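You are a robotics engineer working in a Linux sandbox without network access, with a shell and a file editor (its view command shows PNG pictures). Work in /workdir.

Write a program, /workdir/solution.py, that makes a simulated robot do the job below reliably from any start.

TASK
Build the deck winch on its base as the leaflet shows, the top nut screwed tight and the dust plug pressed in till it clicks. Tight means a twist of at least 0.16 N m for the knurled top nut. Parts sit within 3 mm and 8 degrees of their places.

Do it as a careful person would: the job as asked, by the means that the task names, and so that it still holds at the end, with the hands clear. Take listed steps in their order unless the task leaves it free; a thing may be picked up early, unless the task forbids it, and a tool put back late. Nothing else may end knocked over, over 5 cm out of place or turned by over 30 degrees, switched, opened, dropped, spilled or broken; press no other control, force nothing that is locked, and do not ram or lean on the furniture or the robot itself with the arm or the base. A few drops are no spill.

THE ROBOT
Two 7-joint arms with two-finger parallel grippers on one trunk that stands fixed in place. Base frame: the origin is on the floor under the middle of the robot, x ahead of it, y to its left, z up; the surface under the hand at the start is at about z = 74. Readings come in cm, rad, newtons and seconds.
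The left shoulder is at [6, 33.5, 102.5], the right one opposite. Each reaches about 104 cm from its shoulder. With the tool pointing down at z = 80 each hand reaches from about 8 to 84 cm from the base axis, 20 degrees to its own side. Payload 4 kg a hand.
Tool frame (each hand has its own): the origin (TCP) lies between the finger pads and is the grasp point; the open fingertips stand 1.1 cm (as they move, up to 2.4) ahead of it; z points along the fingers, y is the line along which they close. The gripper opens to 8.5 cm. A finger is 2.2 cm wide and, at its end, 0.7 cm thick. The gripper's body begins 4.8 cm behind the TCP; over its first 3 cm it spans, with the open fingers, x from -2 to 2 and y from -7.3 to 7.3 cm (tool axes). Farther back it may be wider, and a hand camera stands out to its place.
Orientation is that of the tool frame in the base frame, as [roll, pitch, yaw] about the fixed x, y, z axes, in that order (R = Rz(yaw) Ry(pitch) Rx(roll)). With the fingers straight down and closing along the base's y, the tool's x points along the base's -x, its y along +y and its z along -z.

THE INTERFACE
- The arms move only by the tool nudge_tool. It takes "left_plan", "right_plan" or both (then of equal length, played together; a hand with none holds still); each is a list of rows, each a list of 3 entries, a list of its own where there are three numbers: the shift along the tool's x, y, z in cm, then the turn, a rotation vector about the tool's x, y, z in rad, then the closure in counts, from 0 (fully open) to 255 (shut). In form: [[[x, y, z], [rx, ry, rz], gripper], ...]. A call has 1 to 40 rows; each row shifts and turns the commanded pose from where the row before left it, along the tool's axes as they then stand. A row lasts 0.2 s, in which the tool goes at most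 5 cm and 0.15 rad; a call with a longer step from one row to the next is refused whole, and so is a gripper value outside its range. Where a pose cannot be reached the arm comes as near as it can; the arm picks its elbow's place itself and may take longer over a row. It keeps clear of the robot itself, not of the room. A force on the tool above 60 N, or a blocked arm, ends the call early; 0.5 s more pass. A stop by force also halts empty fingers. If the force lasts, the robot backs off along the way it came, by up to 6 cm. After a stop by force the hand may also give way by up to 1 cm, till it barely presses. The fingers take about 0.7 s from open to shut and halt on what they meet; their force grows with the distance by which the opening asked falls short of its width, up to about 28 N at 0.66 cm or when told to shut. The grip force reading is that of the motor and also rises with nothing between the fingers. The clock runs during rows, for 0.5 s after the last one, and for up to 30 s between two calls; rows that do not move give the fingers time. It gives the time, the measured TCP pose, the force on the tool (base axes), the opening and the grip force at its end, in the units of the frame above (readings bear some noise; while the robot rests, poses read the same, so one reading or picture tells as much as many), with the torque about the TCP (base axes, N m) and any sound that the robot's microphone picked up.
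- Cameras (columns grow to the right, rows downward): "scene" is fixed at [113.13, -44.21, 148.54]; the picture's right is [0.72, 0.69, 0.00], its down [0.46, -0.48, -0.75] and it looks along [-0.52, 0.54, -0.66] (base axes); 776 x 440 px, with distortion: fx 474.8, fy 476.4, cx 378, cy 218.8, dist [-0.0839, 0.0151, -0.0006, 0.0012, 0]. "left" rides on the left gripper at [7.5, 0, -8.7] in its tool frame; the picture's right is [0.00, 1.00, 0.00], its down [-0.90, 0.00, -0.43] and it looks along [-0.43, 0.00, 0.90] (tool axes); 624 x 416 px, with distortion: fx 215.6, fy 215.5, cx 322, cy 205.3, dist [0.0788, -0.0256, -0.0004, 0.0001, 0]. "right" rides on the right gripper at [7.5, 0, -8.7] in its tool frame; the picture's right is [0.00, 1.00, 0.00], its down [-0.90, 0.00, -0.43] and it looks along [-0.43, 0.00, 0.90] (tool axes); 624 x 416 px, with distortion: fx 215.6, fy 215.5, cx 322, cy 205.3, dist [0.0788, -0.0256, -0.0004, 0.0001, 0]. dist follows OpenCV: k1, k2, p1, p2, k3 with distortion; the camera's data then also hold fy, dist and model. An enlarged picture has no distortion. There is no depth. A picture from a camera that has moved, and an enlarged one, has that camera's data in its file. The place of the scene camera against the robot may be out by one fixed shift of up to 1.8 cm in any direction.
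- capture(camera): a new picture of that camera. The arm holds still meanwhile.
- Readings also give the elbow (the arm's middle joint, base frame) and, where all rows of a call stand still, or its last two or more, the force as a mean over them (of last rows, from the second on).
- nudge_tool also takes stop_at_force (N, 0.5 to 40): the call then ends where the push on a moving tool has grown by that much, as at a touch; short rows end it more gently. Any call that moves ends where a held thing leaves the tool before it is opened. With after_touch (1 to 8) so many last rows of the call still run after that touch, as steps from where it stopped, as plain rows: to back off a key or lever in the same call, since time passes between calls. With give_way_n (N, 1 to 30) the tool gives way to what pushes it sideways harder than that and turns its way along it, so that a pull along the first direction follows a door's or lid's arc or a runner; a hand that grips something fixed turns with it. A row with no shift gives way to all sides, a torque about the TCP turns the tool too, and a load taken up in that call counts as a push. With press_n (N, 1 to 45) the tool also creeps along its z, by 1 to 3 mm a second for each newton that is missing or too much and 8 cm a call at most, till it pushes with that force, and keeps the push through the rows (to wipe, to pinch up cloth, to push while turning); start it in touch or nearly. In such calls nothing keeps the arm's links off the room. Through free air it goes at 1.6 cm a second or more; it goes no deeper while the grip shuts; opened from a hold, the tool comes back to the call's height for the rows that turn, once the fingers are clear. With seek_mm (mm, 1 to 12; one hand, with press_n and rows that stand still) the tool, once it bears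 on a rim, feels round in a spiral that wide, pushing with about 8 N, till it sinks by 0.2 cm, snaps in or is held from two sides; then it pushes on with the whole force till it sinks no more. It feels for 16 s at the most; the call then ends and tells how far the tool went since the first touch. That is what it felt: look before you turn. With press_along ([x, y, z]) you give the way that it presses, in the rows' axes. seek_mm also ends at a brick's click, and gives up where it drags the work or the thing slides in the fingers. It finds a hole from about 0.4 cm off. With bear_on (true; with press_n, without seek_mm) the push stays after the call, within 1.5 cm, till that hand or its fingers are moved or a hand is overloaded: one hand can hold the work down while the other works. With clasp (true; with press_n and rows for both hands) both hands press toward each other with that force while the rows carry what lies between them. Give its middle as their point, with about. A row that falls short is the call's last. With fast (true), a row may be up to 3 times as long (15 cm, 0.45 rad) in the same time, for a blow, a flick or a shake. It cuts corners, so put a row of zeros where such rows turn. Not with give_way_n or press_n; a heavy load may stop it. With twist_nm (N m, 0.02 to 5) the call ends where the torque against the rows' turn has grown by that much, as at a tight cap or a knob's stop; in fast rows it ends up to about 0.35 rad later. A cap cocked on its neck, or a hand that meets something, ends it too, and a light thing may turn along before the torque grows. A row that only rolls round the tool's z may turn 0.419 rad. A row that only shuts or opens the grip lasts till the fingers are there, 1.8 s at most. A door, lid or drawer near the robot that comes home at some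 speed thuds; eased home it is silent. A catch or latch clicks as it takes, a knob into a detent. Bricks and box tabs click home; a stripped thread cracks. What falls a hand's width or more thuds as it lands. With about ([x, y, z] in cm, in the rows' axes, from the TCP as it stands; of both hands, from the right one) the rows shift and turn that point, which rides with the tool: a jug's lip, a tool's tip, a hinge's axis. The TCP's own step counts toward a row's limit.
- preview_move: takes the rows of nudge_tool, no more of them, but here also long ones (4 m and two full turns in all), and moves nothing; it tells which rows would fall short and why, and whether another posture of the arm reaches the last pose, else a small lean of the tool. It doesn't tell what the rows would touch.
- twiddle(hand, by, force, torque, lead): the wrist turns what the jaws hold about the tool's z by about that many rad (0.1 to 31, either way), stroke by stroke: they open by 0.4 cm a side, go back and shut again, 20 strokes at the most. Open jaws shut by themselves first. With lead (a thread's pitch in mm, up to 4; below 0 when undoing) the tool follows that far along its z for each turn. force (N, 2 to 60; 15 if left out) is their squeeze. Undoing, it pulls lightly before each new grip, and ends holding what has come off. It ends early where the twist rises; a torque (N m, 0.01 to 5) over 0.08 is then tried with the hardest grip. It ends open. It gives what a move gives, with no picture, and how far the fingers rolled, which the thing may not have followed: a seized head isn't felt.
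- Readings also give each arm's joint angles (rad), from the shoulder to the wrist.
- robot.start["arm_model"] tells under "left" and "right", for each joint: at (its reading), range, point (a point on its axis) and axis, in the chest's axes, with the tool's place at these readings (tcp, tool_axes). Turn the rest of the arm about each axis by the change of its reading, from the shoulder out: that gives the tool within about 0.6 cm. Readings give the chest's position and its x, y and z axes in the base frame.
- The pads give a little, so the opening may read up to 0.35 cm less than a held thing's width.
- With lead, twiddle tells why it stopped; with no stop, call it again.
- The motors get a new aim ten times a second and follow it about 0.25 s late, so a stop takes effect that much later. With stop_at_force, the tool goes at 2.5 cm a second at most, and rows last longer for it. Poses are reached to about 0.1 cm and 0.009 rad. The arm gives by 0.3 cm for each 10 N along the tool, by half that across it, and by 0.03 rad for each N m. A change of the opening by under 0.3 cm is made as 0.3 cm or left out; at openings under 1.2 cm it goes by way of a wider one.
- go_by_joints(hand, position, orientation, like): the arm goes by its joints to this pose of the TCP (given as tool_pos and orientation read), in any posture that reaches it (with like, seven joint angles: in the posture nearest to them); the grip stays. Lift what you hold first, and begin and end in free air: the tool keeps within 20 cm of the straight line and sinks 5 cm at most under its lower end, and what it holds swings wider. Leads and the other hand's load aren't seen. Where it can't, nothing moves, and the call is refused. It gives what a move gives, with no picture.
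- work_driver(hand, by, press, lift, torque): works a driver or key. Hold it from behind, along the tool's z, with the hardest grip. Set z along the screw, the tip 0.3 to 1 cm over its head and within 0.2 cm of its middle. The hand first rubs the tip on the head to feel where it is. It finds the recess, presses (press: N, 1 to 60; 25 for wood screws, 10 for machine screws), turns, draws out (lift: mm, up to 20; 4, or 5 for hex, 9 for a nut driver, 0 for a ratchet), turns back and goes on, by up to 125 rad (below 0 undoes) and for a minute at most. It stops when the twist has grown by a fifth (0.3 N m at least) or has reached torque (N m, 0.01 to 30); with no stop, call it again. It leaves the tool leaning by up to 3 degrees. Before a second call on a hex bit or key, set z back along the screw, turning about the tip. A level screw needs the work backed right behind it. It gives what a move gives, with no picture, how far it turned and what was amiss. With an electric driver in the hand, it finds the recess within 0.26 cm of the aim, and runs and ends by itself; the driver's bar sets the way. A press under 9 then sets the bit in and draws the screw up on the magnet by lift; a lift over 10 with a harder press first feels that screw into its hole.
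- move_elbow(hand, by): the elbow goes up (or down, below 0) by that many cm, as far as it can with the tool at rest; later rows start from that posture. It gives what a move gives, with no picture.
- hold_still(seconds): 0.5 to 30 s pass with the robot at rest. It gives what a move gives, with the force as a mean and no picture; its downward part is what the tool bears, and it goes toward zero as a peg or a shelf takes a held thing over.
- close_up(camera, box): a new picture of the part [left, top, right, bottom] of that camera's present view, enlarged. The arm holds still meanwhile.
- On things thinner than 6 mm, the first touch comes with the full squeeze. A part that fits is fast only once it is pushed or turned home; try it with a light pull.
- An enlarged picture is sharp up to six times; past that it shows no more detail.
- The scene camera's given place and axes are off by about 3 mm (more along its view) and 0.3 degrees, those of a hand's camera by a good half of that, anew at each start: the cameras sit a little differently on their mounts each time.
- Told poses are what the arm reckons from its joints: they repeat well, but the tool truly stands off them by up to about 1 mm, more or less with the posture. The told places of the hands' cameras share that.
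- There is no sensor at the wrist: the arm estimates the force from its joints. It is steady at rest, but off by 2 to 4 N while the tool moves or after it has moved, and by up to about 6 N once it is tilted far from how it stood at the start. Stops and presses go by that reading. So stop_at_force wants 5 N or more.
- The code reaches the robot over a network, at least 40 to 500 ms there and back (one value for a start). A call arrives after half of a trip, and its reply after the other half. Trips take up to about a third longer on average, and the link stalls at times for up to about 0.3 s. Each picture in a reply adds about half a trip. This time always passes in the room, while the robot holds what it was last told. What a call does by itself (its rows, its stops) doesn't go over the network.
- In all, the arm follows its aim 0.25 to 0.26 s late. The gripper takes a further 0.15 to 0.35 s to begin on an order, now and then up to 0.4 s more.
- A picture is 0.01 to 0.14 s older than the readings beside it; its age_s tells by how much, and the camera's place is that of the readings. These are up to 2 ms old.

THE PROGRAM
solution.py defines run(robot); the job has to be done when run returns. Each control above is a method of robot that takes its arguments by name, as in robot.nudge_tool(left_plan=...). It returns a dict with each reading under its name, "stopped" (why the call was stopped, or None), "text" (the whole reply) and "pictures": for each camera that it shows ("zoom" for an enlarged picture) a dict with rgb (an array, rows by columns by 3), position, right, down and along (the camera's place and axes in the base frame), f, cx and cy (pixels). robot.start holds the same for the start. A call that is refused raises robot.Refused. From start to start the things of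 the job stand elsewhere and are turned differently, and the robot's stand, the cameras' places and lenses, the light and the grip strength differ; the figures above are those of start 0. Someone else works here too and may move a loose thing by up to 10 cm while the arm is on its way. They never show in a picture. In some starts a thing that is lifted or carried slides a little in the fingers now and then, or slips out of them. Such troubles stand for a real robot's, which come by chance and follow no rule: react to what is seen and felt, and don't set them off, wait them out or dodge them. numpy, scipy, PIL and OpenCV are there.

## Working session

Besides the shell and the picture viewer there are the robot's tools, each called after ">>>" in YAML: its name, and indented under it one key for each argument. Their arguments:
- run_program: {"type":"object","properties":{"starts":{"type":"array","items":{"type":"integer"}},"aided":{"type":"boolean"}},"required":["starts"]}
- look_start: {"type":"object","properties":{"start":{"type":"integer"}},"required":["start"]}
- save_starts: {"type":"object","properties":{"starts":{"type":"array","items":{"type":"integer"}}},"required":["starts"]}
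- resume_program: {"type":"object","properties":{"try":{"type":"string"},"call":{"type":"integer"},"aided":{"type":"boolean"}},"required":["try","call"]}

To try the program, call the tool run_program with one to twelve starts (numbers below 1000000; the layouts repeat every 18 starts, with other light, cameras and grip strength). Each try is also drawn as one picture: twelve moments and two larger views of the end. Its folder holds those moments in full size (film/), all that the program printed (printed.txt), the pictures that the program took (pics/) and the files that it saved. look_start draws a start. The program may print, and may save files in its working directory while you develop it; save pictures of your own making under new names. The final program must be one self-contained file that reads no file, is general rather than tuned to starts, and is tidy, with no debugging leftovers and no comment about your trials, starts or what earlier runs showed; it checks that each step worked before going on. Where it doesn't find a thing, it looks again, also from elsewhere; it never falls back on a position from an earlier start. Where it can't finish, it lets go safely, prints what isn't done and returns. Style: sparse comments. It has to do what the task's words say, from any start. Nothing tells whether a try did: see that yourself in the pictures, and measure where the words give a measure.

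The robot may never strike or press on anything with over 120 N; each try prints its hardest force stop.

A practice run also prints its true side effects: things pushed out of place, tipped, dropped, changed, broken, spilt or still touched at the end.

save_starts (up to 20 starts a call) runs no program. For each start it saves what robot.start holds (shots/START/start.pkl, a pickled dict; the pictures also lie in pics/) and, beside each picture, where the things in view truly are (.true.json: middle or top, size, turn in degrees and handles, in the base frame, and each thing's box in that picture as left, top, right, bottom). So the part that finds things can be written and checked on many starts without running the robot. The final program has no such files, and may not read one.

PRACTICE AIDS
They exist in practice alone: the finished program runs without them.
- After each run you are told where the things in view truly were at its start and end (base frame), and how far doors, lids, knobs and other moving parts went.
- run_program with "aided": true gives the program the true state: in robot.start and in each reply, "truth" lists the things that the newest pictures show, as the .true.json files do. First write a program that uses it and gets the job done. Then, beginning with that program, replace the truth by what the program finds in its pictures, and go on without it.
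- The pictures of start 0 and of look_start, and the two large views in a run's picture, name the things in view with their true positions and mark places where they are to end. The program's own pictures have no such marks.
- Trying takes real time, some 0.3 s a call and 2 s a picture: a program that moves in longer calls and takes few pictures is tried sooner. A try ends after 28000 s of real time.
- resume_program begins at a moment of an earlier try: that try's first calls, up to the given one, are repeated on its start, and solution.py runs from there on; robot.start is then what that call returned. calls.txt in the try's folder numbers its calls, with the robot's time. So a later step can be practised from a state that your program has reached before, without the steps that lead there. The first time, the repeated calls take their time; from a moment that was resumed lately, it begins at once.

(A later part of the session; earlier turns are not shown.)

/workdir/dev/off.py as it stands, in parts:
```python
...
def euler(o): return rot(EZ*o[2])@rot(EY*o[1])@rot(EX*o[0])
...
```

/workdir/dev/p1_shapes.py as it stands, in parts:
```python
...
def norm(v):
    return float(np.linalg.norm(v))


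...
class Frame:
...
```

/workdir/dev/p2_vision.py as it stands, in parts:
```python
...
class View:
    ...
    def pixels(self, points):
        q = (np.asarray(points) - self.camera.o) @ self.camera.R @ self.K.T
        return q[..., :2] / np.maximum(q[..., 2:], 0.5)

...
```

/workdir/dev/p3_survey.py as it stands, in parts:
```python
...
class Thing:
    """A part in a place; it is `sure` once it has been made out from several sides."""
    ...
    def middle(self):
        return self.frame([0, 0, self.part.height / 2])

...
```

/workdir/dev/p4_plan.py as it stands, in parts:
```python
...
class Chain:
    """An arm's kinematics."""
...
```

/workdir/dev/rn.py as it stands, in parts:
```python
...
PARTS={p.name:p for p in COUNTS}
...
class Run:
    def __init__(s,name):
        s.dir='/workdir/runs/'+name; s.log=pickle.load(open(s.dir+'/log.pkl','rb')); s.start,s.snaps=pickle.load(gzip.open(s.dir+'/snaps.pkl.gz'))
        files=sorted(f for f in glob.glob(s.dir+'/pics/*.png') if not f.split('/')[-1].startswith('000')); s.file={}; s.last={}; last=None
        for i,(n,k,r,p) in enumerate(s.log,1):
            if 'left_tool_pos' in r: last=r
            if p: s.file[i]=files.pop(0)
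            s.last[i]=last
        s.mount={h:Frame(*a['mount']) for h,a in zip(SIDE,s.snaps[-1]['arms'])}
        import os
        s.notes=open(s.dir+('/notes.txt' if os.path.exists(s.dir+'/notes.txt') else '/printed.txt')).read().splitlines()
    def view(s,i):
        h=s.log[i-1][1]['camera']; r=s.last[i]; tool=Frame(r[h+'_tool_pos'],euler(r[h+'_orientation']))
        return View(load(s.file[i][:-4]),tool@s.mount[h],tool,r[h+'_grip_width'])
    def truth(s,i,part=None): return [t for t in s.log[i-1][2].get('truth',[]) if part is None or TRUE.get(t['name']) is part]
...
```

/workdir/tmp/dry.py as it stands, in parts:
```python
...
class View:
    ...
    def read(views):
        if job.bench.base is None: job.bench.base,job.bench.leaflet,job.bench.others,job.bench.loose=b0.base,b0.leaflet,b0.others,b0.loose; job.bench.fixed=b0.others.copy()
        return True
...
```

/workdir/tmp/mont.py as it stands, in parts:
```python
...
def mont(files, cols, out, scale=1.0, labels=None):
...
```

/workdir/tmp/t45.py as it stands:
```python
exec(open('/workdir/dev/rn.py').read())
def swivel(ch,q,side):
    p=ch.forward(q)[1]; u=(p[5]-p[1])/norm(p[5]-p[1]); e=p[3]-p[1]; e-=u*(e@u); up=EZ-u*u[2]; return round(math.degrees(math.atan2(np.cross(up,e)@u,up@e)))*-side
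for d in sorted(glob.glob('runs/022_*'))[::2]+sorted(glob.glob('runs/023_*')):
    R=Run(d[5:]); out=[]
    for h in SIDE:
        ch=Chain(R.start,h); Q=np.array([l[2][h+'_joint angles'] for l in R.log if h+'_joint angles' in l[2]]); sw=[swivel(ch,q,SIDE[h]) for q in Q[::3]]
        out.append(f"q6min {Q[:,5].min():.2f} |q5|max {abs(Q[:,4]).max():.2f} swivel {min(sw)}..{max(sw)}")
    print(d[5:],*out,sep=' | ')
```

```bash
cd /workdir && cat tmp/mock.py; python3 tmp/t45.py 2>&1 | cut -c1-170
```

```text
exec(open('/workdir/dev/off.py').read())
PARTS={p.name:p for p in COUNTS}
def bench(s):
    d=pickle.load(open('/workdir/tmp/benches.pkl','rb'))[s]; b=Bench(); b.base=Frame(*d['base']); b.leaflet=Frame(*d['leaflet']); b.others=d['others']
    b.loose=[Thing(PARTS[n],Frame(o)) for n,o in d['loose']]; return b
class L:
    def __init__(s,st): s.readings=dict(st)
def put_arm(arm,q):
    f=arm.chain.forward(q)[0]; from scipy.spatial.transform import Rotation as Rot
    r=arm.link.readings; r[arm.name+'_joint angles']=q; r[arm.name+'_tool_pos']=f.o; r[arm.name+'_orientation']=Rot.from_matrix(f.R).as_euler('xyz'); arm.pose()
def swivel(arm):
    p=arm.chain.forward(arm.joints())[1]; u=(p[5]-p[1])/norm(p[5]-p[1]); e=p[3]-p[1]; e-=u*(e@u); up=EZ-u*u[2]; return round(math.degrees(math.atan2(np.cross(up,e)@u,up@e)))*-arm.side
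STEPS=[(PIN,(0,3.1,1.7),1.6),(PIN,(0,-3.1,1.7),1.6),(GEAR,(0,3.1,2.7),2.1),(GEAR,(0,-3.1,2.7),2.1),(WASHER,(0,0,4.3),7.5),(BEARING,(0,0,4.7),7.1),(SPACER,(0,0,6.5),5.3),(BEARING,(0,0,7.7),4.1),(SHAFT,(0,0,5.8),6),(DRUM,(0,0,2.8),10.4),(NUT,(0,0,9.9),3.3),(PLUG,(0,0,11.4),1.8)]
def park(arm): return np.array([42,47*arm.side,106,arm.side*60*DEG,0])
def go(arm,room,pts,goal):
    r=route(arm.chain,arm.joints(),room,pts,arm.pose(),goal)
    if r is None: print('   NO ROUTE',arm.name,arm.pose(),goal); return 0
    put_arm(arm,r[1]); return r[0][:,2].max()
if __name__=='__main__':
  for s in map(int,sys.argv[1:]) if len(sys.argv)>1 else range(18):
    b=bench(s); link=L(pickle.load(open(f'/workdir/shots/{s}/start.pkl','rb'))); arms=[Arm(link,h) for h in SIDE]
    for a in arms: go(a,b.room(),bulk(OPEN),park(a)); a.parked=True
    print('layout',s,b.base.o)
    for part,foot,lift in STEPS:
      seat=Seat(b.base(foot),lift-1,part in (WASHER,BEARING,SPACER))
      for _ in range(3):
        t=time.time(); c=first_carry(arms,b,[th for th in b.loose if th.part is part],seat); t=time.time()-t
        if not c:
            th=[t for t in b.loose if t.part is part][0]; print('  !!',part.name,th.frame.o,round(t,1))
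        else:
            cost,arm,th,g,pick,_,put=c
            for a in arms:
                if a is not arm and not a.parked: go(a,b.room(),bulk(OPEN),park(a)); a.parked=True
            arm.parked=False; room=b.room(th); z1=go(arm,room,bulk(part.width+1),pick); z2=go(arm,room,bulk(part.width,g),put)
            print(f"   {part.name[-7:]:7} {th.frame.o[:2].round()} {arm.name[0]} c{cost:.1f} g{g.cost:.1f} tilt {g.tilt/DEG:.0f} yaw {pick[3]/DEG:.0f}>{put[3]/DEG:.0f} span {arm.chain.span(pick):.0f} {arm.chain.span(raised(put,lift)):.0f} z {z1:.0f} {z2:.0f} sw {swivel(arm)} t{t:.1f}",'' if c.seat is seat else f'RELAY {c.seat.foot}')
            if c.seat is not seat: th.frame=Frame(c.seat.foot); continue
        b.loose.remove(th); th.frame=Frame(seat.foot); b.fitted.append(th); break
022_start0 | q6min -0.50 |q5|max 0.82 swivel -32..25 | q6min -0.10 |q5|max 0.50 swivel -10..20
022_start12 | q6min 0.71 |q5|max 0.46 swivel -23..15 | q6min 0.45 |q5|max 0.80 swivel -28..30
022_start16 | q6min 0.36 |q5|max 0.90 swivel -24..32 | q6min 0.18 |q5|max 0.48 swivel -9..20
022_start3 | q6min 0.16 |q5|max 0.40 swivel -8..29 | q6min 0.68 |q5|max 0.79 swivel -17..42
022_start5 | q6min -0.10 |q5|max 0.61 swivel -30..31 | q6min 0.89 |q5|max 0.19 swivel -7..12
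022_start7 | q6min 0.18 |q5|max 0.46 swivel -13..19 | q6min 0.71 |q5|max 0.96 swivel -22..29
023_start1 | q6min 0.39 |q5|max 0.96 swivel -42..31 | q6min 0.32 |q5|max 1.45 swivel -55..42
023_start11 | q6min 0.62 |q5|max 1.42 swivel -66..18 | q6min 0.34 |q5|max 1.62 swivel -50..34
023_start12 | q6min 0.14 |q5|max 1.10 swivel -52..54 | q6min 0.09 |q5|max 1.41 swivel -65..30
023_start13 | q6min -1.82 |q5|max 2.74 swivel -31..51 | q6min 0.58 |q5|max 0.58 swivel -17..29
023_start15 | q6min 0.29 |q5|max 0.61 swivel -15..37 | q6min -1.57 |q5|max 2.96 swivel -62..73
023_start2 | q6min -0.32 |q5|max 2.06 swivel -87..88 | q6min 0.20 |q5|max 1.56 swivel -44..37
023_start3 | q6min 0.29 |q5|max 1.12 swivel -41..37 | q6min -1.34 |q5|max 2.44 swivel -67..74
023_start4 | q6min 0.31 |q5|max 1.07 swivel -59..25 | q6min -0.39 |q5|max 1.20 swivel -57..45
023_start5 | q6min -0.59 |q5|max 2.02 swivel -39..94 | q6min -1.55 |q5|max 2.43 swivel -26..71
023_start6 | q6min -1.90 |q5|max 2.52 swivel -21..48 | q6min 0.35 |q5|max 1.03 swivel -61..37
023_start8 | q6min -0.14 |q5|max 1.03 swivel -74..55 | q6min -0.53 |q5|max 1.24 swivel -62..36
023_start9 | q6min 0.87 |q5|max 0.23 swivel 4..16 | q6min 0.87 |q5|max 0.36 swivel 0..28
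```

```bash
cd /workdir && cut -c1-230 runs/023_start9/notes.txt | head -40; python3 - <<'E'
exec(open('/workdir/dev/rn.py').read())
R=Run('023_start9'); ch=Chain(R.start,'right')
for i,(n,k,r,p) in enumerate(R.log,1):
    if 'right_plan' in k and i>35:
        tool=Frame(r['right_tool_pos'],euler(r['right_orientation'])); w=tool.o-ch.hand*tool.R[:,2]
        print(i,len(k['right_plan']),tool.o,round(math.degrees(math.atan2(-tool.R[0,1],tool.R[1,1]))),round(math.degrees(math.atan2(tool.R[2,0],-tool.R[2,2]))),'span',round(norm(w-ch.shoulder),1),np.array(r['right_joint angles']).round(2),[x for x in r if 'reach' in x])
E
```

```text
[4] calibrate left [ 0.12 -0.13  0.  ] 0.63
[18] calibrate right [-0.03 -0.02 -0.13] 0.72
[30] survey [('drum', [62.9, -27.1, 74.0]), ('top nut', [50.0, -6.2, 74.0]), ('thrust washer', [64.0, 28.0, 74.8]), ('roller bearing', [73.0, 0.7, 74.0]), ('roller bearing', [45.3, 25.7, 74.0]), ('bearing spacer', [76.8, -9.9, 74.
[32] gauge [61.98 -1.98 74.07] [0. 0. 0.] 0.79
[32] take gear pin right [ 66.07 -13.13  75.32] cost 2.27 grip [-0.7   0.    3.65] 0.00 pick [-90.   0.] put [61.97  1.82 79.52] [-90.   0.] direct
[35]  look [-0.05  0.02  0.  ] 0.18 0.78
[37]  down [-0.02 -0.   -0.03 -0.    0.  ] False [2.3, -0.4, -0.8] depth 1.30 gap 1.20
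[38]  shut 0.82 [-0.02 -0.   -0.03 -0.    0.  ] [2.3, -0.4, -0.8]
[42] DROP gear pin from [1.37 4.19 6.69] tip -15.27
[43] TROUBLE induced drop [63.35  3.66 84.15]
[44] TROUBLE the right arm has no free way None
[45] TROUBLE the right arm has no free way None
[46]   * nudge_tool None {'right hand out of reach, approached as far as the arm can': 'row 1 (row 1: joint 4 at its end (1 is at the shoulder); short by 0.4 cm and 0.017 rad)'}
[46] TROUBLE the right arm fell short None
[47]   * nudge_tool None {'right hand out of reach, approached as far as the arm can': 'row 3 (row 3: joint 4 at its end (1 is at the shoulder); short by 0.8 cm and 0.0 rad)'}
[47] TROUBLE the right arm fell short None
[48]   * nudge_tool None {'right hand out of reach, approached as far as the arm can': 'row 4 (row 4: joint 4 at its end (1 is at the shoulder); short by 0.8 cm and 0.0 rad)'}
[48] TROUBLE the right arm fell short None
[49]   * nudge_tool None {'right hand out of reach, approached as far as the arm can': 'row 3 (row 3: joint 4 at its end (1 is at the shoulder); short by 0.8 cm and 0.0 rad)'}
[49] TROUBLE the right arm fell short None
[49] SKIPPED gear pin
[50]   * nudge_tool None {'right hand out of reach, approached as far as the arm can': 'row 2 (row 2: joint 4 at its end (1 is at the shoulder); short by 0.5 cm and 0.0 rad)'}
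[51]   * nudge_tool None {'right hand out of reach, approached as far as the arm can': 'row 3 (row 3: joint 4 at its end (1 is at the shoulder); short by 0.8 cm and 0.0 rad)'}
[52]   * nudge_tool None {'right hand out of reach, approached as far as the arm can': 'row 4 (row 4: joint 4, 6 at its end (1 is at the shoulder); short by 0.9 cm and 0.0 rad)'}
[53]   * nudge_tool None {'right hand out of reach, approached as far as the arm can': 'row 3 (row 3: joint 4, 6 at its end (1 is at the shoulder); short by 0.9 cm and 0.0 rad)'}
[54]   * nudge_tool None {'right hand out of reach, approached as far as the arm can': 'row 3 (row 3: joint 4 at its end (1 is at the shoulder); short by 0.9 cm and 0.0 rad)'}
Traceback (most recent call last):
  File "solution.py", line 1691, in _
    try: return inner(s, action, *a)
                ~~~~~^^^^^^^^^^^^^^^
  File "solution.py", line 1581, in persist
    raise GiveUp
<run_path>.GiveUp

During handling of the above exception, another exception occurred:

Traceback (most recent call last):
  File "solution.py", line 1661, in run
    try: _run(Logger(robot))
         ~~~~^^^^^^^^^^^^^^^
36 4 [ 66.02 -12.45  79.81] -90 0 span 64.4 [ 0.26  1.01 -0.15  1.03  0.14  1.11  1.16] []
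37 8 [ 66.   -12.41  77.69] -90 0 span 63.9 [ 0.26  1.03 -0.15  1.06  0.15  1.05  1.15] []
38 1 [ 66.   -12.41  77.69] -90 0 span 63.9 [ 0.26  1.03 -0.15  1.06  0.15  1.05  1.15] []
39 4 [ 66.05 -12.46  79.27] -90 0 span 64.4 [ 0.26  1.02 -0.16  1.03  0.14  1.1   1.16] []
40 3 [ 66.09 -12.39  79.65] -90 0 span 64.2 [ 0.26  1.01 -0.15  1.04  0.15  1.09  1.15] []
41 12 [63.43  3.58 83.82] -90 3 span 68.8 [ 0.49  1.08 -0.18  0.75  0.12  1.29  0.97] []
42 5 [63.35  3.66 84.15] -90 -12 span 73.2 [ 0.64  1.28 -0.06  0.29  0.23  1.7   0.93] []
43 1 [63.38  3.65 84.19] -90 -12 span 73.3 [ 0.64  1.3  -0.06  0.26  0.22  1.71  0.94] []
44 6 [63.36  3.69 87.16] -90 -12 span 73.8 [ 0.64  1.32 -0.05  0.1   0.22  1.85  0.96] []
45 6 [63.17  3.58 90.11] -90 -12 span 73.9 [ 0.65  1.31  0.55  0.02 -0.36  1.93  0.99] []
46 6 [63.2   3.55 90.13] -90 -12 span 73.9 [ 0.65  1.31  0.55  0.02 -0.36  1.93  0.99] ['right hand out of reach, approached as far as the arm can']
47 6 [63.03  3.38 90.83] -90 -12 span 73.9 [ 0.65  1.3   0.47  0.02 -0.28  1.94  0.99] ['right hand out of reach, approached as far as the arm can']
48 6 [62.81  3.23 92.18] -90 -12 span 73.9 [ 0.65  1.28  0.32  0.03 -0.14  1.95  1.  ] ['right hand out of reach, approached as far as the arm can']
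49 6 [62.66  3.09 92.95] -90 -11 span 73.9 [ 0.64  1.27  0.21  0.02 -0.03  1.96  1.  ] ['right hand out of reach, approached as far as the arm can']
50 6 [62.56  3.07 93.21] -90 -12 span 73.9 [ 0.65  1.26  0.21  0.04 -0.03  1.95  1.  ] ['right hand out of reach, approached as far as the arm can']
51 6 [62.47  2.91 93.85] -90 -11 span 73.9 [0.64 1.25 0.1  0.04 0.08 1.96 1.  ] ['right hand out of reach, approached as far as the arm can']
52 6 [62.23  2.86 95.33] -89 -11 span 73.9 [ 0.64  1.24  0.28  0.02 -0.1   1.99  1.01] ['right hand out of reach, approached as far as the arm can']
53 6 [62.06  2.74 96.  ] -89 -11 span 73.9 [ 0.64  1.22  0.41  0.02 -0.24  2.    1.01] ['right hand out of reach, approached as far as the arm can']
54 6 [61.94  2.47 96.58] -89 -10 span 73.9 [ 0.64  1.21  0.28  0.04 -0.11  1.99  1.01] ['right hand out of reach, approached as far as the arm can']
```

```bash
cd /workdir && for s in 1 2 3 4 8 11 12 15; do echo "== $s"; grep -E "DROP|identify|TROUBLE|SKIPPED" runs/023_start$s/notes.txt | grep -v "induced" | grep -v "no free way" | cut -c1-200 | awk 'BEGIN{p=""} {print}' | grep -B2 -E "cannot be taken|did not get" | cut -c1-190; done 2>&1 | head -150
```

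```text
== 1
[224] identify gear pin at [ 44. -20.  75.] -> 0.16 [ 38.97 -12.34  75.36] 27 true [((57.0, -3.9, 77.0), 0), ((38.5, -11.5, 74.4), 90)]
[232] identify gear pin at [ 34. -20.  75.] -> 0.17 [ 38.37 -11.51  74.24] 56 true [((57.0, -3.9, 77.0), 0), ((38.5, -11.5, 74.4), 90)]
[232] TROUBLE the gear pin cannot be taken None
--
[352] identify gear pin at [ 44. -20.  75.] -> 0.10 [ 45.7  -16.67  75.77] 52 true [((57.0, -3.9, 77.0), 0), ((38.5, -11.5, 74.4), 90)]
[360] identify gear pin at [ 34. -20.  75.] -> 0.18 [ 37.7  -12.04  75.26] 34 true [((57.0, -3.9, 77.0), 0), ((38.5, -11.5, 74.4), 90)]
[360] TROUBLE the gear pin cannot be taken None
--
[782] identify drive shaft at [ 52. -24.  75.] -> 0.33 [ 55.9  -28.07  75.  ] 85 true [((56.0, -28.1, 75.0), 85)]
[788] identify drive shaft at [ 62. -24.  75.] -> 0.18 [ 58.31 -29.03  76.22] 120 true [((56.0, -28.1, 75.0), 85)]
[788] TROUBLE the drive shaft cannot be taken None
[816] TROUBLE the drive shaft cannot be taken None
[816] SKIPPED drive shaft
[845] DROP top nut from [2.91 9.04 8.28] tip 7.30
[905] TROUBLE the jaws did not get the dust plug None
== 2
[98] identify gear pin at [32. 59. 75.] -> 0.20 [30.29 59.19 74.15] 88 true [((68.0, 15.1, 77.0), 0), ((59.5, 8.7, 74.4), 90)]
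[98] TROUBLE the gear pin is not to be seen [31.72 58.7  75.3 ]
[126] TROUBLE the gear pin cannot be taken None
[152] TROUBLE the gear pin cannot be taken None
--
[258] identify gear at [66. 17. 78.] -> 0.29 [62.04 11.43 76.81] 76 true [((51.1, 18.4, 74.6), 0), ((61.3, -4.8, 74.6), 0)]
[266] identify gear at [62. 11. 77.] -> 0.34 [69.1  16.46 77.44] 72 true [((51.1, 18.4, 74.6), 0), ((61.3, -4.8, 74.6), 0)]
[273] TROUBLE the jaws did not get the gear None
[308] TROUBLE the jaws did not get the gear None
--
[616] identify gear at [ 62. -22.  75.] -> 0.18 [ 62.4  -17.38  75.19] 87 true [((64.3, 20.2, 76.1), 2), ((68.0, 15.1, 77.3), 0)]
[619] TROUBLE the left arm fell short None
[647] TROUBLE the gear cannot be taken None
--
[757] identify gear at [ 57. -14.  75.] -> 0.21 [ 62.2  -18.59  74.73] 74 true [((64.3, 20.2, 76.1), 2), ((68.0, 15.1, 77.3), 0)]
[763] identify gear at [ 62. -22.  75.] -> 0.16 [ 63.87 -19.3   75.03] 77 true [((64.3, 20.2, 76.1), 2), ((68.0, 15.1, 77.3), 0)]
[769] TROUBLE the jaws did not get the gear None
--
[909] TROUBLE the left arm fell short None
[909] SKIPPED gear
[917] TROUBLE the jaws did not get the thrust washer None
[952] TROUBLE the jaws did not get the thrust washer None
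[981] TROUBLE the thrust washer cannot be taken None
[1007] TROUBLE the thrust washer cannot be taken None
== 3
[213] identify gear at [ 44. -11.  75.] -> 0.20 [52.65 -8.83 77.17] 62 true [((68.8, 7.8, 74.6), 0), ((76.1, 15.9, 74.6), 0)]
[219] identify gear at [ 49. -20.  75.] -> 0.21 [ 53.92 -12.95  75.3 ] 72 true [((68.8, 7.8, 74.6), 0), ((76.1, 15.9, 74.6), 0)]
[219] TROUBLE the gear cannot be taken None
[256] DROP gear from [0.08 5.59 5.63] tip -11.98
[314] DROP gear from [-14.46   6.73   2.53] tip -5.69
[370] TROUBLE the jaws did not get the thrust washer None
[399] TROUBLE the thrust washer cannot be taken None
[425] TROUBLE the thrust washer cannot be taken None
--
[669] TROUBLE the roller bearing is not to be seen [ 61.92 -12.03  76.73]
[669] SKIPPED roller bearing
[677] TROUBLE the jaws did not get the bearing spacer None
--
[764] identify bearing spacer at [27. -1. 75.] -> 0.09 [26.65  3.51 82.76] 83 true [((64.3, -8.5, 77.9), 154)]
[772] identify bearing spacer at [ 99. -41.  75.] -> 0.55 [ 93.66 -37.3   82.78] 97 true [((64.3, -8.5, 77.9), 154)]
[772] TROUBLE the bearing spacer cannot be taken None
--
[858] identify bearing spacer at [56. 10. 75.] -> 0.09 [63.02 15.07 75.93] 50 true [((64.3, -8.5, 77.9), 154)]
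[865] identify bearing spacer at [100. -61.  75.] -> 0.51 [ 98.86 -63.55  73.07] 77 true [((64.3, -8.5, 77.9), 154)]
[865] TROUBLE the bearing spacer cannot be taken None
== 4
[216] identify gear pin at [29. 59. 75.] -> 0.15 [33.82 51.27 74.91] 77 true [((49.3, -9.4, 76.6), 0), ((62.0, -9.0, 77.0), 0)]
[222] identify gear pin at [39. 42. 75.] -> 0.02 [39.54 46.3  74.91] 28 true [((49.3, -9.4, 76.6), 0), ((62.0, -9.0, 77.0), 0)]
[222] TROUBLE the gear pin cannot be taken None
--
[356] identify gear pin at [39. 42. 75.] -> 0.02 [34.15 48.47 75.34] 50 true [((49.3, -9.4, 76.6), 0), ((62.0, -9.0, 77.0), 0)]
[368] identify gear pin at [55. 10. 76.] -> 0.27 [55.91 10.7  75.8 ] 26 true [((49.3, -9.4, 76.6), 0), ((62.0, -9.0, 77.0), 0)]
[376] TROUBLE the jaws did not get the gear pin None
--
[513] identify gear pin at [29. 59. 75.] -> 0.17 [33.87 50.76 74.12] 74 true [((49.3, -9.4, 76.6), 0), ((62.0, -9.0, 77.0), 0)]
[519] identify gear pin at [39. 42. 75.] -> 0.02 [39.16 45.34 74.59] 86 true [((49.3, -9.4, 76.6), 0), ((62.0, -9.0, 77.0), 0)]
[519] TROUBLE the gear pin cannot be taken None
--
[530] DROP gear from [ 2.13 11.57  2.59] tip 5.68
[587] DROP gear from [14.71 17.51  2.28] tip 16.58
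[643] TROUBLE the jaws did not get the thrust washer None
[672] TROUBLE the thrust washer cannot be taken None
[698] TROUBLE the thrust washer cannot be taken None
--
[867] DROP roller bearing from [-13.87  31.17   2.05] tip -2.85
[924] DROP drive shaft from [-2.37 -5.28 10.8 ] tip -7.98
[953] TROUBLE the drive shaft cannot be taken None
--
[1134] DROP dust plug from [ 1.32  3.94 13.27] tip -9.60
[1171] identify dust plug at [62. 21. 75.] -> 0.53 [61.72 21.11 74.84] 50 true [((61.7, 21.1, 74.9), 50)]
[1171] TROUBLE the dust plug cannot be taken None
[1207] identify dust plug at [62. 21. 75.] -> 0.48 [61.71 21.14 74.83] 50 true [((61.7, 21.1, 74.9), 50)]
[1207] TROUBLE the dust plug cannot be taken None
== 8
[210] identify gear pin at [24. 50. 75.] -> 0.12 [33.16 50.26 75.08] 21 true [((65.2, -3.2, 74.4), 90), ((54.5, -11.8, 75.2), 0)]
[216] identify gear pin at [29. 59. 75.] -> 0.16 [33.82 51.27 74.83] 77 true [((65.2, -3.2, 74.4), 90), ((54.5, -11.8, 75.2), 0)]
[235] TROUBLE the gear pin cannot be taken None
--
[386] identify gear pin at [24. 50. 75.] -> 0.18 [33.5  51.66 74.95] 32 true [((65.2, -3.2, 74.4), 90), ((62.0, -8.9, 77.0), 0)]
[392] identify gear pin at [29. 59. 75.] -> 0.15 [33.77 51.14 74.65] 76 true [((65.2, -3.2, 74.4), 90), ((62.0, -8.9, 77.0), 0)]
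[392] TROUBLE the gear pin cannot be taken None
--
[532] identify gear pin at [24. 50. 75.] -> 0.18 [33.25 50.22 75.14] 15 true [((65.2, -3.2, 74.4), 90), ((62.0, -8.9, 77.0), 0)]
[538] identify gear pin at [29. 59. 75.] -> 0.14 [34.04 51.25 74.94] 76 true [((65.2, -3.2, 74.4), 90), ((62.0, -8.9, 77.0), 0)]
[538] TROUBLE the gear pin cannot be taken None
[538] SKIPPED gear pin
[582] TROUBLE the jaws did not get the thrust washer None
[619] identify thrust washer at [62. 20. 74.] -> 0.48 [62.28 19.61 74.77] 10 true [((62.3, 19.6, 74.8), 10)]
[626] TROUBLE the jaws did not get the thrust washer None
[663] identify thrust washer at [61. 19. 75.] -> 0.54 [60.86 18.96 74.72] 14 true [((60.9, 18.9, 74.7), 15)]
[669] TROUBLE the jaws did not get the thrust washer None
== 11
[295] identify gear pin at [ 42. -19.  75.] -> 0.08 [ 50.28 -14.99  75.92] 103 true [((57.0, -3.9, 77.0), 0), ((47.8, -6.9, 74.4), 90)]
[301] identify gear pin at [ 52. -19.  75.] -> 0.11 [ 56.26 -25.34  75.78] 68 true [((57.0, -3.9, 77.0), 0), ((47.8, -6.9, 74.4), 90)]
[301] TROUBLE the gear pin cannot be taken None
--
[411] identify gear pin at [ 42. -19.  75.] -> 0.07 [ 49.52 -14.75  76.3 ] 86 true [((57.0, -3.9, 77.0), 0), ((47.8, -6.9, 74.4), 90)]
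[417] identify gear pin at [ 52. -19.  75.] -> 0.07 [ 56.18 -24.75  76.38] 61 true [((57.0, -3.9, 77.0), 0), ((47.8, -6.9, 74.4), 90)]
[417] TROUBLE the gear pin cannot be taken None
== 12
[255] identify gear at [64. 14. 75.] -> 0.24 [61.48 22.15 75.45] 97 true [((64.5, 1.5, 74.6), 0), ((59.3, 5.6, 74.6), 0)]
[261] identify gear at [49.  6. 75.] -> 0.24 [49.22  9.68 75.09] 88 true [((64.5, 1.5, 74.6), 0), ((59.3, 5.6, 74.6), 0)]
[261] TROUBLE the gear cannot be taken None
--
[366] identify gear at [49.  6. 75.] -> 0.27 [49.25  8.54 75.62] 88 true [((64.5, 1.5, 74.6), 0), ((59.3, 5.6, 74.6), 0)]
[374] identify gear at [55. -3. 77.] -> 0.41 [52.39 -6.76 78.08] 81 true [((64.5, 1.5, 74.6), 0), ((59.3, 5.6, 74.6), 0)]
[381] TROUBLE the jaws did not get the gear None
--
[836] identify drive shaft at [48. -8. 75.] -> 0.07 [55.34 -8.2  84.12] 136 true []
[860] identify drive shaft at [ 56. -23.  75.] -> 0.33 [ 56.03 -23.03  74.91] 85 true []
[867] TROUBLE the jaws did not get the drive shaft None
== 15
[190] identify gear pin at [68. -8. 75.] -> 0.11 [ 63.47 -14.75  77.  ] 99 true [((63.5, 4.7, 74.4), 90), ((57.0, -13.9, 77.0), 0)]
[196] identify gear pin at [58. -8. 75.] -> 0.12 [53.69 -7.97 76.49] 71 true [((63.5, 4.7, 74.4), 90), ((57.0, -13.9, 77.0), 0)]
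[196] TROUBLE the gear pin cannot be taken None
--
[318] identify gear pin at [68. -8. 75.] -> 0.09 [62.63 -9.64 75.36] 89 true [((63.5, 4.7, 74.4), 90), ((57.0, -13.9, 77.0), 0)]
[326] identify gear pin at [58. -8. 75.] -> 0.18 [51.5  -2.69 74.96] 27 true [((63.5, 4.7, 74.4), 90), ((57.0, -13.9, 77.0), 0)]
[326] TROUBLE the gear pin cannot be taken None
```

```bash
cd /workdir && cat > tmp/t50.py <<'E'
exec(open('/workdir/dev/rn.py').read())
# all identify calls whose point is within 9 cm of a true part of that kind which is not fitted/loose
out=[]
for d in sorted(glob.glob('runs/023_*')):
    R=Run(d[5:])
    for sn in R.snaps:
        if sn['label']!='identify': continue
        part=PARTS[sn['seat'][0]]
        T={tuple(t['centre']):t for c in sn['views'] for t in R.truth(c,part)}
        known=[Thing(PARTS[n],Frame(*f)) for n,f in sn['loose']+sn['fitted'] if n==part.name]
        T=[t for c,t in T.items() if all(norm(k.middle()-c)>0.8 for k in known)]
        near=[t for t in T if norm((np.array(t['centre'])-sn['point'])[:2])<8]
        line=[l for l in R.notes if l.startswith(f"[{sn['call']}] identify")]
        out.append(dict(run=d[5:],call=sn['call'],part=part.name,point=sn['point'],near=[(t['centre'],t['tilt']) for t in near],far=[(t['centre'],t['tilt']) for t in T],line=line[0] if line else ''))
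pickle.dump(out,open('tmp/idents.pkl','wb'))
print(len(out),sum(bool(o['near']) for o in out))
for o in out:
    if o['near']: print(o['run'][9:],o['line'].split('true')[0][:110],o['near'])
E
python3 tmp/t50.py
```

```text
706 89
1 [100] identify gear pin at [ 39. -11.  75.] -> 0.19 [ 38.43 -11.45  74.19] 88  [([38.5, -11.5, 74.4], 90)]
1 [134] identify gear pin at [ 38. -11.  75.] -> 0.19 [ 38.74 -11.49  74.5 ] 88  [([38.5, -11.5, 74.4], 90)]
1 [266] identify gear pin at [ 38. -11.  75.] -> 0.18 [ 38.7  -11.53  74.44] 94  [([38.5, -11.5, 74.4], 90)]
1 [432] identify gear at [ 67. -17.  75.] -> 0.43 [ 66.77 -16.51  75.39] 88  [([66.7, -16.4, 75.4], 90)]
1 [457] identify gear at [ 63. -13.  76.] -> 0.54 [ 66.88 -16.58  75.25] 88  [([66.7, -16.4, 75.4], 90)]
1 [688] identify drive shaft at [ 56. -28.  75.] -> 0.21 [ 56.16 -28.19  75.34] 93  [([56.0, -28.1, 75.0], 85)]
1 [782] identify drive shaft at [ 52. -24.  75.] -> 0.33 [ 55.9  -28.07  75.  ] 85  [([56.0, -28.1, 75.0], 85)]
1 [788] identify drive shaft at [ 62. -24.  75.] -> 0.18 [ 58.31 -29.03  76.22] 120  [([56.0, -28.1, 75.0], 85)]
11 [76] identify gear pin at [50. 15. 75.] -> 0.47 [48.17 12.43 75.18] 0  [([48.2, 12.4, 75.2], 0)]
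11 [142] identify gear pin at [50. 15. 75.] -> 0.45 [48.16 12.4  75.21] 2  [([48.2, 12.4, 75.2], 0)]
11 [209] identify gear pin at [48. -7. 75.] -> 0.20 [47.98 -7.14 74.59] 59  [([47.8, -6.9, 74.4], 90)]
11 [229] identify gear pin at [ 51. -13.  76.] -> 0.30 [47.93 -6.95 74.37] 87  [([47.8, -6.9, 74.4], 90)]
11 [235] identify gear pin at [51. -1. 76.] -> 0.24 [49.88  7.41 75.12] 65  [([47.8, -6.9, 74.4], 90)]
11 [283] identify gear pin at [42. -2. 75.] -> 0.32 [47.99 -6.96 74.11] 88  [([47.8, -6.9, 74.4], 90)]
11 [335] identify gear pin at [48. -7. 75.] -> 0.28 [47.98 -6.96 74.19] 87  [([47.8, -6.9, 74.4], 90)]
11 [347] identify gear pin at [ 51. -13.  76.] -> 0.34 [47.95 -6.89 74.35] 80  [([47.8, -6.9, 74.4], 90)]
11 [353] identify gear pin at [51. -1. 76.] -> 0.26 [48.06 -7.01 74.45] 91  [([47.8, -6.9, 74.4], 90)]
11 [399] identify gear pin at [42. -2. 75.] -> 0.30 [47.89 -6.92 74.2 ] 94  [([47.8, -6.9, 74.4], 90)]
11 [801] identify drive shaft at [ 63. -16.  75.] -> 0.48 [ 62.8  -15.97  74.84] 85  [([62.7, -16.0, 75.0], 85)]
11 [825] identify drive shaft at [41.  0. 75.] -> 0.35 [40.67  0.45 74.81] 85  [([40.6, 0.4, 74.9], 86)]
12 [156] identify gear at [59.  6. 75.] -> 0.36 [59.19  5.57 74.55] 1  [([64.5, 1.5, 74.6], 0), ([59.3, 5.6, 74.6], 0)]
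12 [162] identify gear at [65.  1. 75.] -> 0.35 [64.5   1.49 74.55] 1  [([64.5, 1.5, 74.6], 0), ([59.3, 5.6, 74.6], 0)]
12 [174] identify gear at [59.  6. 75.] -> 0.34 [64.51  1.46 74.54] 1  [([64.5, 1.5, 74.6], 0), ([59.3, 5.6, 74.6], 0)]
12 [180] identify gear at [65.  1. 75.] -> 0.35 [64.46  1.46 74.59] 1  [([64.5, 1.5, 74.6], 0), ([59.3, 5.6, 74.6], 0)]
12 [249] identify gear at [69.  6. 75.] -> 0.28 [64.47  1.47 74.56] 1  [([64.5, 1.5, 74.6], 0)]
12 [295] identify gear at [65.  1. 75.] -> 0.35 [64.48  1.46 74.56] 1  [([64.5, 1.5, 74.6], 0)]
12 [354] identify gear at [69.  6. 75.] -> 0.28 [64.5   1.44 74.56] 2  [([64.5, 1.5, 74.6], 0)]
15 [95] identify gear pin at [63.  5. 75.] -> 0.24 [61.55 12.03 74.2 ] 87  [([63.5, 4.7, 74.4], 90)]
15 [182] identify gear pin at [68. 10. 75.] -> 0.27 [61.76 12.53 74.82] 59  [([63.5, 4.7, 74.4], 90)]
15 [230] identify gear pin at [64.  5. 75.] -> 0.25 [61.56 12.02 74.11] 89  [([63.5, 4.7, 74.4], 90)]
15 [310] identify gear pin at [68. 10. 75.] -> 0.29 [61.76 12.64 75.03] 45  [([63.5, 4.7, 74.4], 90)]
15 [448] identify gear at [ 57. -17.  77.] -> 0.32 [ 52.44 -17.27  77.72] 75  [([57.0, -19.7, 78.0], 132)]
15 [482] identify gear at [ 51. -23.  76.] -> 0.34 [ 57.65 -21.36  78.3 ] 57  [([57.0, -19.7, 78.0], 132)]
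15 [488] identify gear at [ 63. -23.  76.] -> 0.30 [ 61.69 -18.52  78.11] 61  [([57.0, -19.7, 78.0], 132)]
2 [171] identify gear at [61. -5. 75.] -> 0.38 [61.26 -4.82 74.6 ] 0  [([61.3, -4.8, 74.6], 0)]
2 [382] identify gear at [64. 20. 75.] -> 0.34 [59.98 28.26 75.84] 50  [([64.3, 20.2, 76.1], 2)]
2 [520] identify gear at [64. 20. 75.] -> 0.26 [64.3  20.23 76.02] 2  [([64.3, 20.2, 76.1], 2)]
2 [691] identify gear at [64. 20. 75.] -> 0.28 [66.37 16.76 78.15] 61  [([64.3, 20.2, 76.1], 2)]
2 [816] identify gear at [64. 20. 75.] -> 0.26 [64.28 20.21 76.04] 2  [([64.3, 20.2, 76.1], 2)]
2 [1088] identify bearing spacer at [68. 12. 81.] -> 0.18 [60.29  8.9  74.99] 77  [([68.1, 12.0, 80.7], 0)]
2 [1124] identify bearing spacer at [68. 12. 77.] -> 0.18 [73.52  8.75 77.67] 72  [([68.1, 12.0, 80.7], 0)]
2 [1233] identify bearing spacer at [68. 12. 77.] -> 0.20 [60.59  9.61 76.02] 70  [([68.1, 12.0, 80.7], 0)]
2 [1369] identify roller bearing at [60.  5. 75.] -> 0.52 [60.62  5.2  75.7 ] 37  [([60.6, 5.2, 75.7], 37)]
3 [123] identify gear at [69.  8. 75.] -> 0.30 [68.76  7.83 74.59] 4  [([68.8, 7.8, 74.6], 0)]
3 [487] identify roller bearing at [ 62. -12.  80.] -> 0.22 [ 62.03 -11.94  79.11] 4  [([62.0, -12.0, 79.2], 0)]
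3 [521] identify roller bearing at [ 62. -12.  77.] -> 0.27 [ 61.98 -12.    79.15] 1  [([62.0, -12.0, 79.2], 0)]
3 [527] identify roller bearing at [ 83. -15.  75.] -> 0.33 [ 82.86 -15.47  75.75] 89  [([82.9, -15.5, 75.7], 90)]
3 [601] identify roller bearing at [ 62. -12.  77.] -> 0.23 [ 61.98 -11.95  79.32] 4  [([62.0, -12.0, 79.2], 0)]
3 [750] identify bearing spacer at [ 62. -12.  77.] -> 0.40 [64.24 -8.52 77.94] 27  [([64.3, -8.5, 77.9], 154)]
3 [806] identify bearing spacer at [ 62. -12.  77.] -> 0.39 [64.23 -8.52 77.92] 27  [([64.3, -8.5, 77.9], 154)]
3 [828] identify bearing spacer at [68. -6. 76.] -> 0.37 [64.3  -8.51 77.87] 26  [([64.3, -8.5, 77.9], 154)]
3 [879] identify roller bearing at [ 83. -15.  75.] -> 0.33 [ 82.86 -15.46  75.77] 89  [([82.9, -15.5, 75.7], 90)]
3 [1006] identify roller bearing at [81. -7. 75.] -> 0.40 [80.7  -6.95 75.78] 90  [([80.7, -7.0, 75.8], 90)]
3 [1110] identify roller bearing at [73. -5. 75.] -> 0.33 [80.59 -6.98 75.9 ] 91  [([80.7, -7.0, 75.8], 90)]
4 [151] identify gear pin at [56. -6. 76.] -> 0.20 [49.28 -9.42 76.61] 1  [([49.3, -9.4, 76.6], 0)]
4 [282] identify gear pin at [56. -6. 76.] -> 0.20 [56.34  2.77 74.14] 100  [([49.3, -9.4, 76.6], 0)]
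4 [445] identify gear pin at [56. -6. 76.] -> 0.21 [56.44  2.77 74.06] 91  [([49.3, -9.4, 76.6], 0)]
4 [722] identify roller bearing at [ 62. -12.  80.] -> 0.26 [ 62.02 -11.96  79.23] 5  [([62.0, -12.0, 79.2], 0)]
4 [744] identify bearing spacer at [ 62. -12.  81.] -> 0.13 [ 68.43 -10.84  75.05] 77  [([62.0, -12.0, 80.7], 0)]
4 [778] identify bearing spacer at [ 62. -12.  77.] -> 0.15 [ 62.29 -12.16  80.99] 1  [([62.0, -12.0, 80.7], 0)]
4 [991] identify drive shaft at [ 60. -25.  75.] -> 0.36 [ 59.54 -24.9   74.78] 85  [([59.5, -24.8, 75.0], 85)]
4 [1019] identify drive shaft at [ 56. -18.  76.] -> 0.18 [ 59.57 -24.48  75.94] 101  [([59.5, -24.8, 75.0], 85)]
4 [1067] identify drive shaft at [ 54. -25.  75.] -> 0.34 [ 59.6  -24.9   74.81] 85  [([59.5, -24.8, 75.0], 85)]
4 [1171] identify dust plug at [62. 21. 75.] -> 0.53 [61.72 21.11 74.84] 50  [([61.7, 21.1, 74.9], 50)]
4 [1207] identify dust plug at [62. 21. 75.] -> 0.48 [61.71 21.14 74.83] 50  [([61.7, 21.1, 74.9], 50)]
5 [319] identify bearing spacer at [68. 17. 81.] -> 0.14 [62.07 19.87 76.76] 75  [([68.0, 17.0, 80.7], 0)]
5 [353] identify bearing spacer at [68. 17. 77.] -> 0.14 [68.23 17.41 81.14] 7  [([68.0, 17.0, 80.7], 0)]
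5 [523] identify roller bearing at [84. -9. 75.] -> 0.45 [84.2  -8.53 75.74] 91  [([84.2, -8.5, 75.8], 90)]
5 [710] identify drive shaft at [74.  5. 75.] -> 0.31 [74.66  5.11 75.07] 84  [([74.7, 5.1, 75.0], 85)]
5 [736] identify drive shaft at [74. 11. 76.] -> 0.36 [74.72  5.24 74.85] 85  [([74.7, 5.1, 75.0], 85)]
5 [813] identify drive shaft at [75.  5. 75.] -> 0.43 [74.76  5.17 74.71] 86  [([74.7, 5.1, 75.0], 85)]
5 [853] identify drive shaft at [74. 11. 76.] -> 0.43 [74.76  5.12 74.68] 86  [([74.7, 5.1, 75.0], 85)]
6 [208] identify gear pin at [68.  8. 75.] -> 0.21 [72.61  1.61 74.8 ] 78  [([72.9, 1.5, 74.4], 90)]
8 [114] identify gear pin at [65. -4. 75.] -> 0.24 [65.18 -3.26 74.41] 91  [([65.2, -3.2, 74.4], 90)]
8 [270] identify gear pin at [65. -4. 75.] -> 0.22 [65.25 -3.25 74.33] 92  [([65.2, -3.2, 74.4], 90)]
8 [432] identify gear pin at [65. -4. 75.] -> 0.27 [ 60.67 -10.88  78.44] 90  [([65.2, -3.2, 74.4], 90)]
8 [619] identify thrust washer at [62. 20. 74.] -> 0.48 [62.28 19.61 74.77] 10  [([62.3, 19.6, 74.8], 10)]
8 [663] identify thrust washer at [61. 19. 75.] -> 0.54 [60.86 18.96 74.72] 14  [([60.9, 18.9, 74.7], 15)]
8 [706] identify thrust washer at [60. 17. 75.] -> 0.52 [60.58 17.4  74.69] 14  [([60.6, 17.4, 74.7], 15)]
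8 [852] identify roller bearing at [53.  1. 75.] -> 0.45 [53.01  1.77 75.48] 21  [([53.0, 1.8, 75.4], 21)]
8 [931] identify drive shaft at [ 65. -25.  75.] -> 0.25 [ 64.94 -25.09  74.83] 87  [([65.0, -24.9, 74.9], 86)]
8 [959] identify drive shaft at [ 68. -18.  76.] -> 0.35 [ 65.02 -24.94  74.9 ] 86  [([65.0, -24.9, 74.9], 86)]
8 [971] identify drive shaft at [ 72. -27.  75.] -> 0.34 [ 64.99 -24.94  74.89] 85  [([65.0, -24.9, 74.9], 86)]
8 [1081] identify drum at [ 62. -12.  77.] -> 0.48 [ 61.97 -12.01  80.3 ] 0  [([62.0, -12.0, 80.3], 0)]
8 [1194] identify dust plug at [59.  2. 75.] -> 0.63 [59.95  1.52 74.96] 179  [([60.0, 1.6, 74.9], 180)]
8 [1255] identify dust plug at [ 62. -12.  86.] -> 0.34 [ 61.98 -12.07  87.23] 178  [([62.0, -12.1, 86.3], 0)]
8 [1303] identify dust plug at [ 62. -12.  77.] -> 0.08 [ 62.72 -16.36  80.34] 165  [([62.0, -12.1, 86.3], 0)]
8 [1319] identify dust plug at [ 62. -12.  86.] -> 0.31 [ 61.99 -12.1   86.32] 2  [([62.0, -12.1, 86.3], 0)]
8 [1397] identify dust plug at [ 68. -10.  75.] -> 0.11 [74.27 -9.26 76.69] 104  [([62.0, -12.1, 86.3], 0)]
```

```bash
cd /workdir && cat > tmp/t51.py <<'E'
exec(open('/workdir/dev/rn.py').read())
ims=[]
for run,call,c in [('1',100,(38.5,-11.5,74.4)),('11',209,(47.8,-6.9,74.4)),('15',95,(63.5,4.7,74.4)),('6',208,(72.9,1.5,74.4)),('8',114,(65.2,-3.2,74.4)),('4',151,(49.3,-9.4,76.6))]:
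    R=Run('023_start'+run); sn=[s for s in R.snaps if s['call']==call and s['label']=='identify'][0]
    for i in (sn['views']+[sn['views'][0]])[:3]:
        v=R.view(i); u=v.pixels(np.array([c]))[0]; im=cv2.imread(R.file[i]); im=cv2.copyMakeBorder(im,80,80,80,80,0)
        x,y=np.clip(u,0,[623,415]).astype(int)+80; ims.append(cv2.resize(im[y-70:y+70,x-80:x+80],None,fx=1.6,fy=1.6,interpolation=cv2.INTER_CUBIC))
mont(ims,6,'tmp/a.png')
E
python3 tmp/t51.py
```

```text
(no output)
```

View /workdir/tmp/a.png

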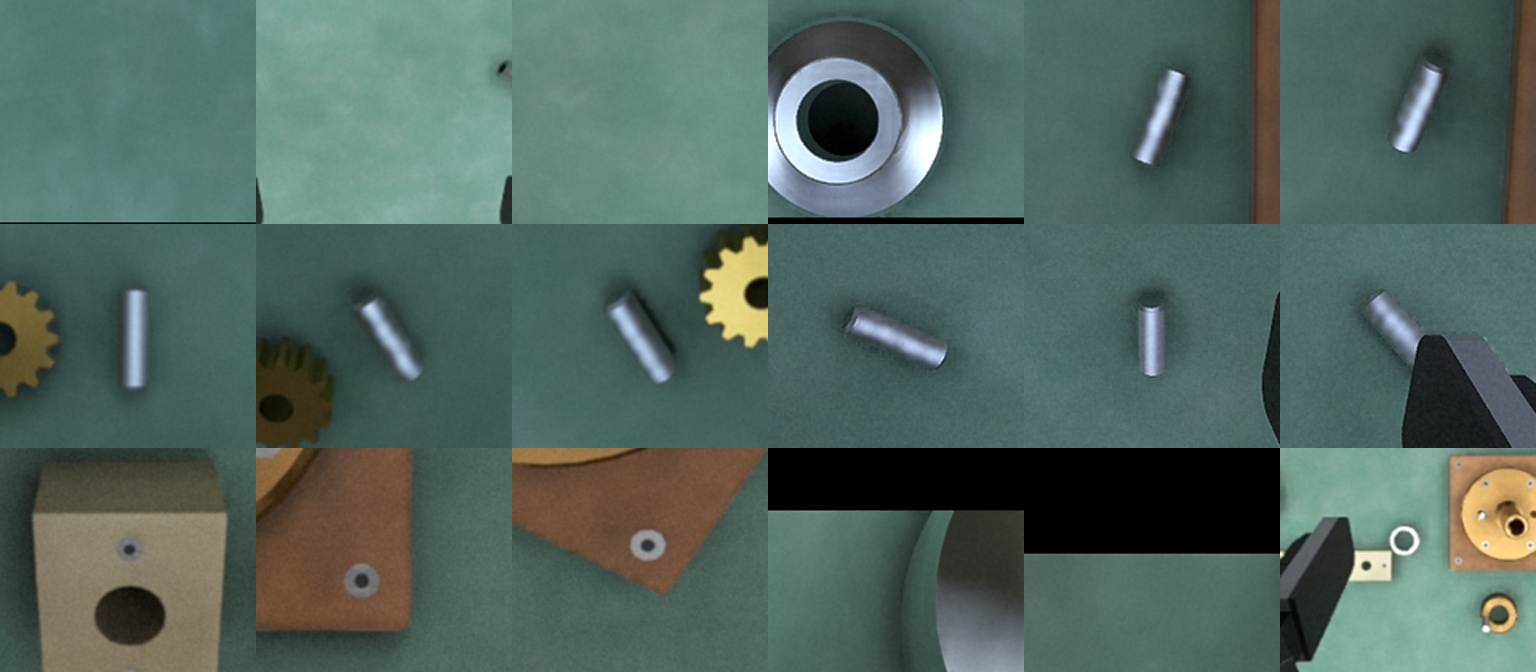

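```bash
cd /workdir && ls runs/023_start1/pics | sed -n '1,12p;$p'; sed -i "s|files=sorted(f for f in glob.glob(s.dir+'/pics/\*.png') if not f.split('/')\[-1\].startswith('000'))|files=sorted((f for f in glob.glob(s.dir+'/pics/*.png') if not f.split('/')[-1].startswith('000')),key=lambda f:int(f.split('/')[-1].split('_')[0]))|" dev/rn.py && python3 tmp/t51.py
```

```text
000_left.json
000_left.png
000_right.json
000_right.png
000_scene.json
000_scene.png
005_zoom.json
005_zoom.png
006_left.json
006_left.png
007_zoom.json
007_zoom.png
999_right.png
```

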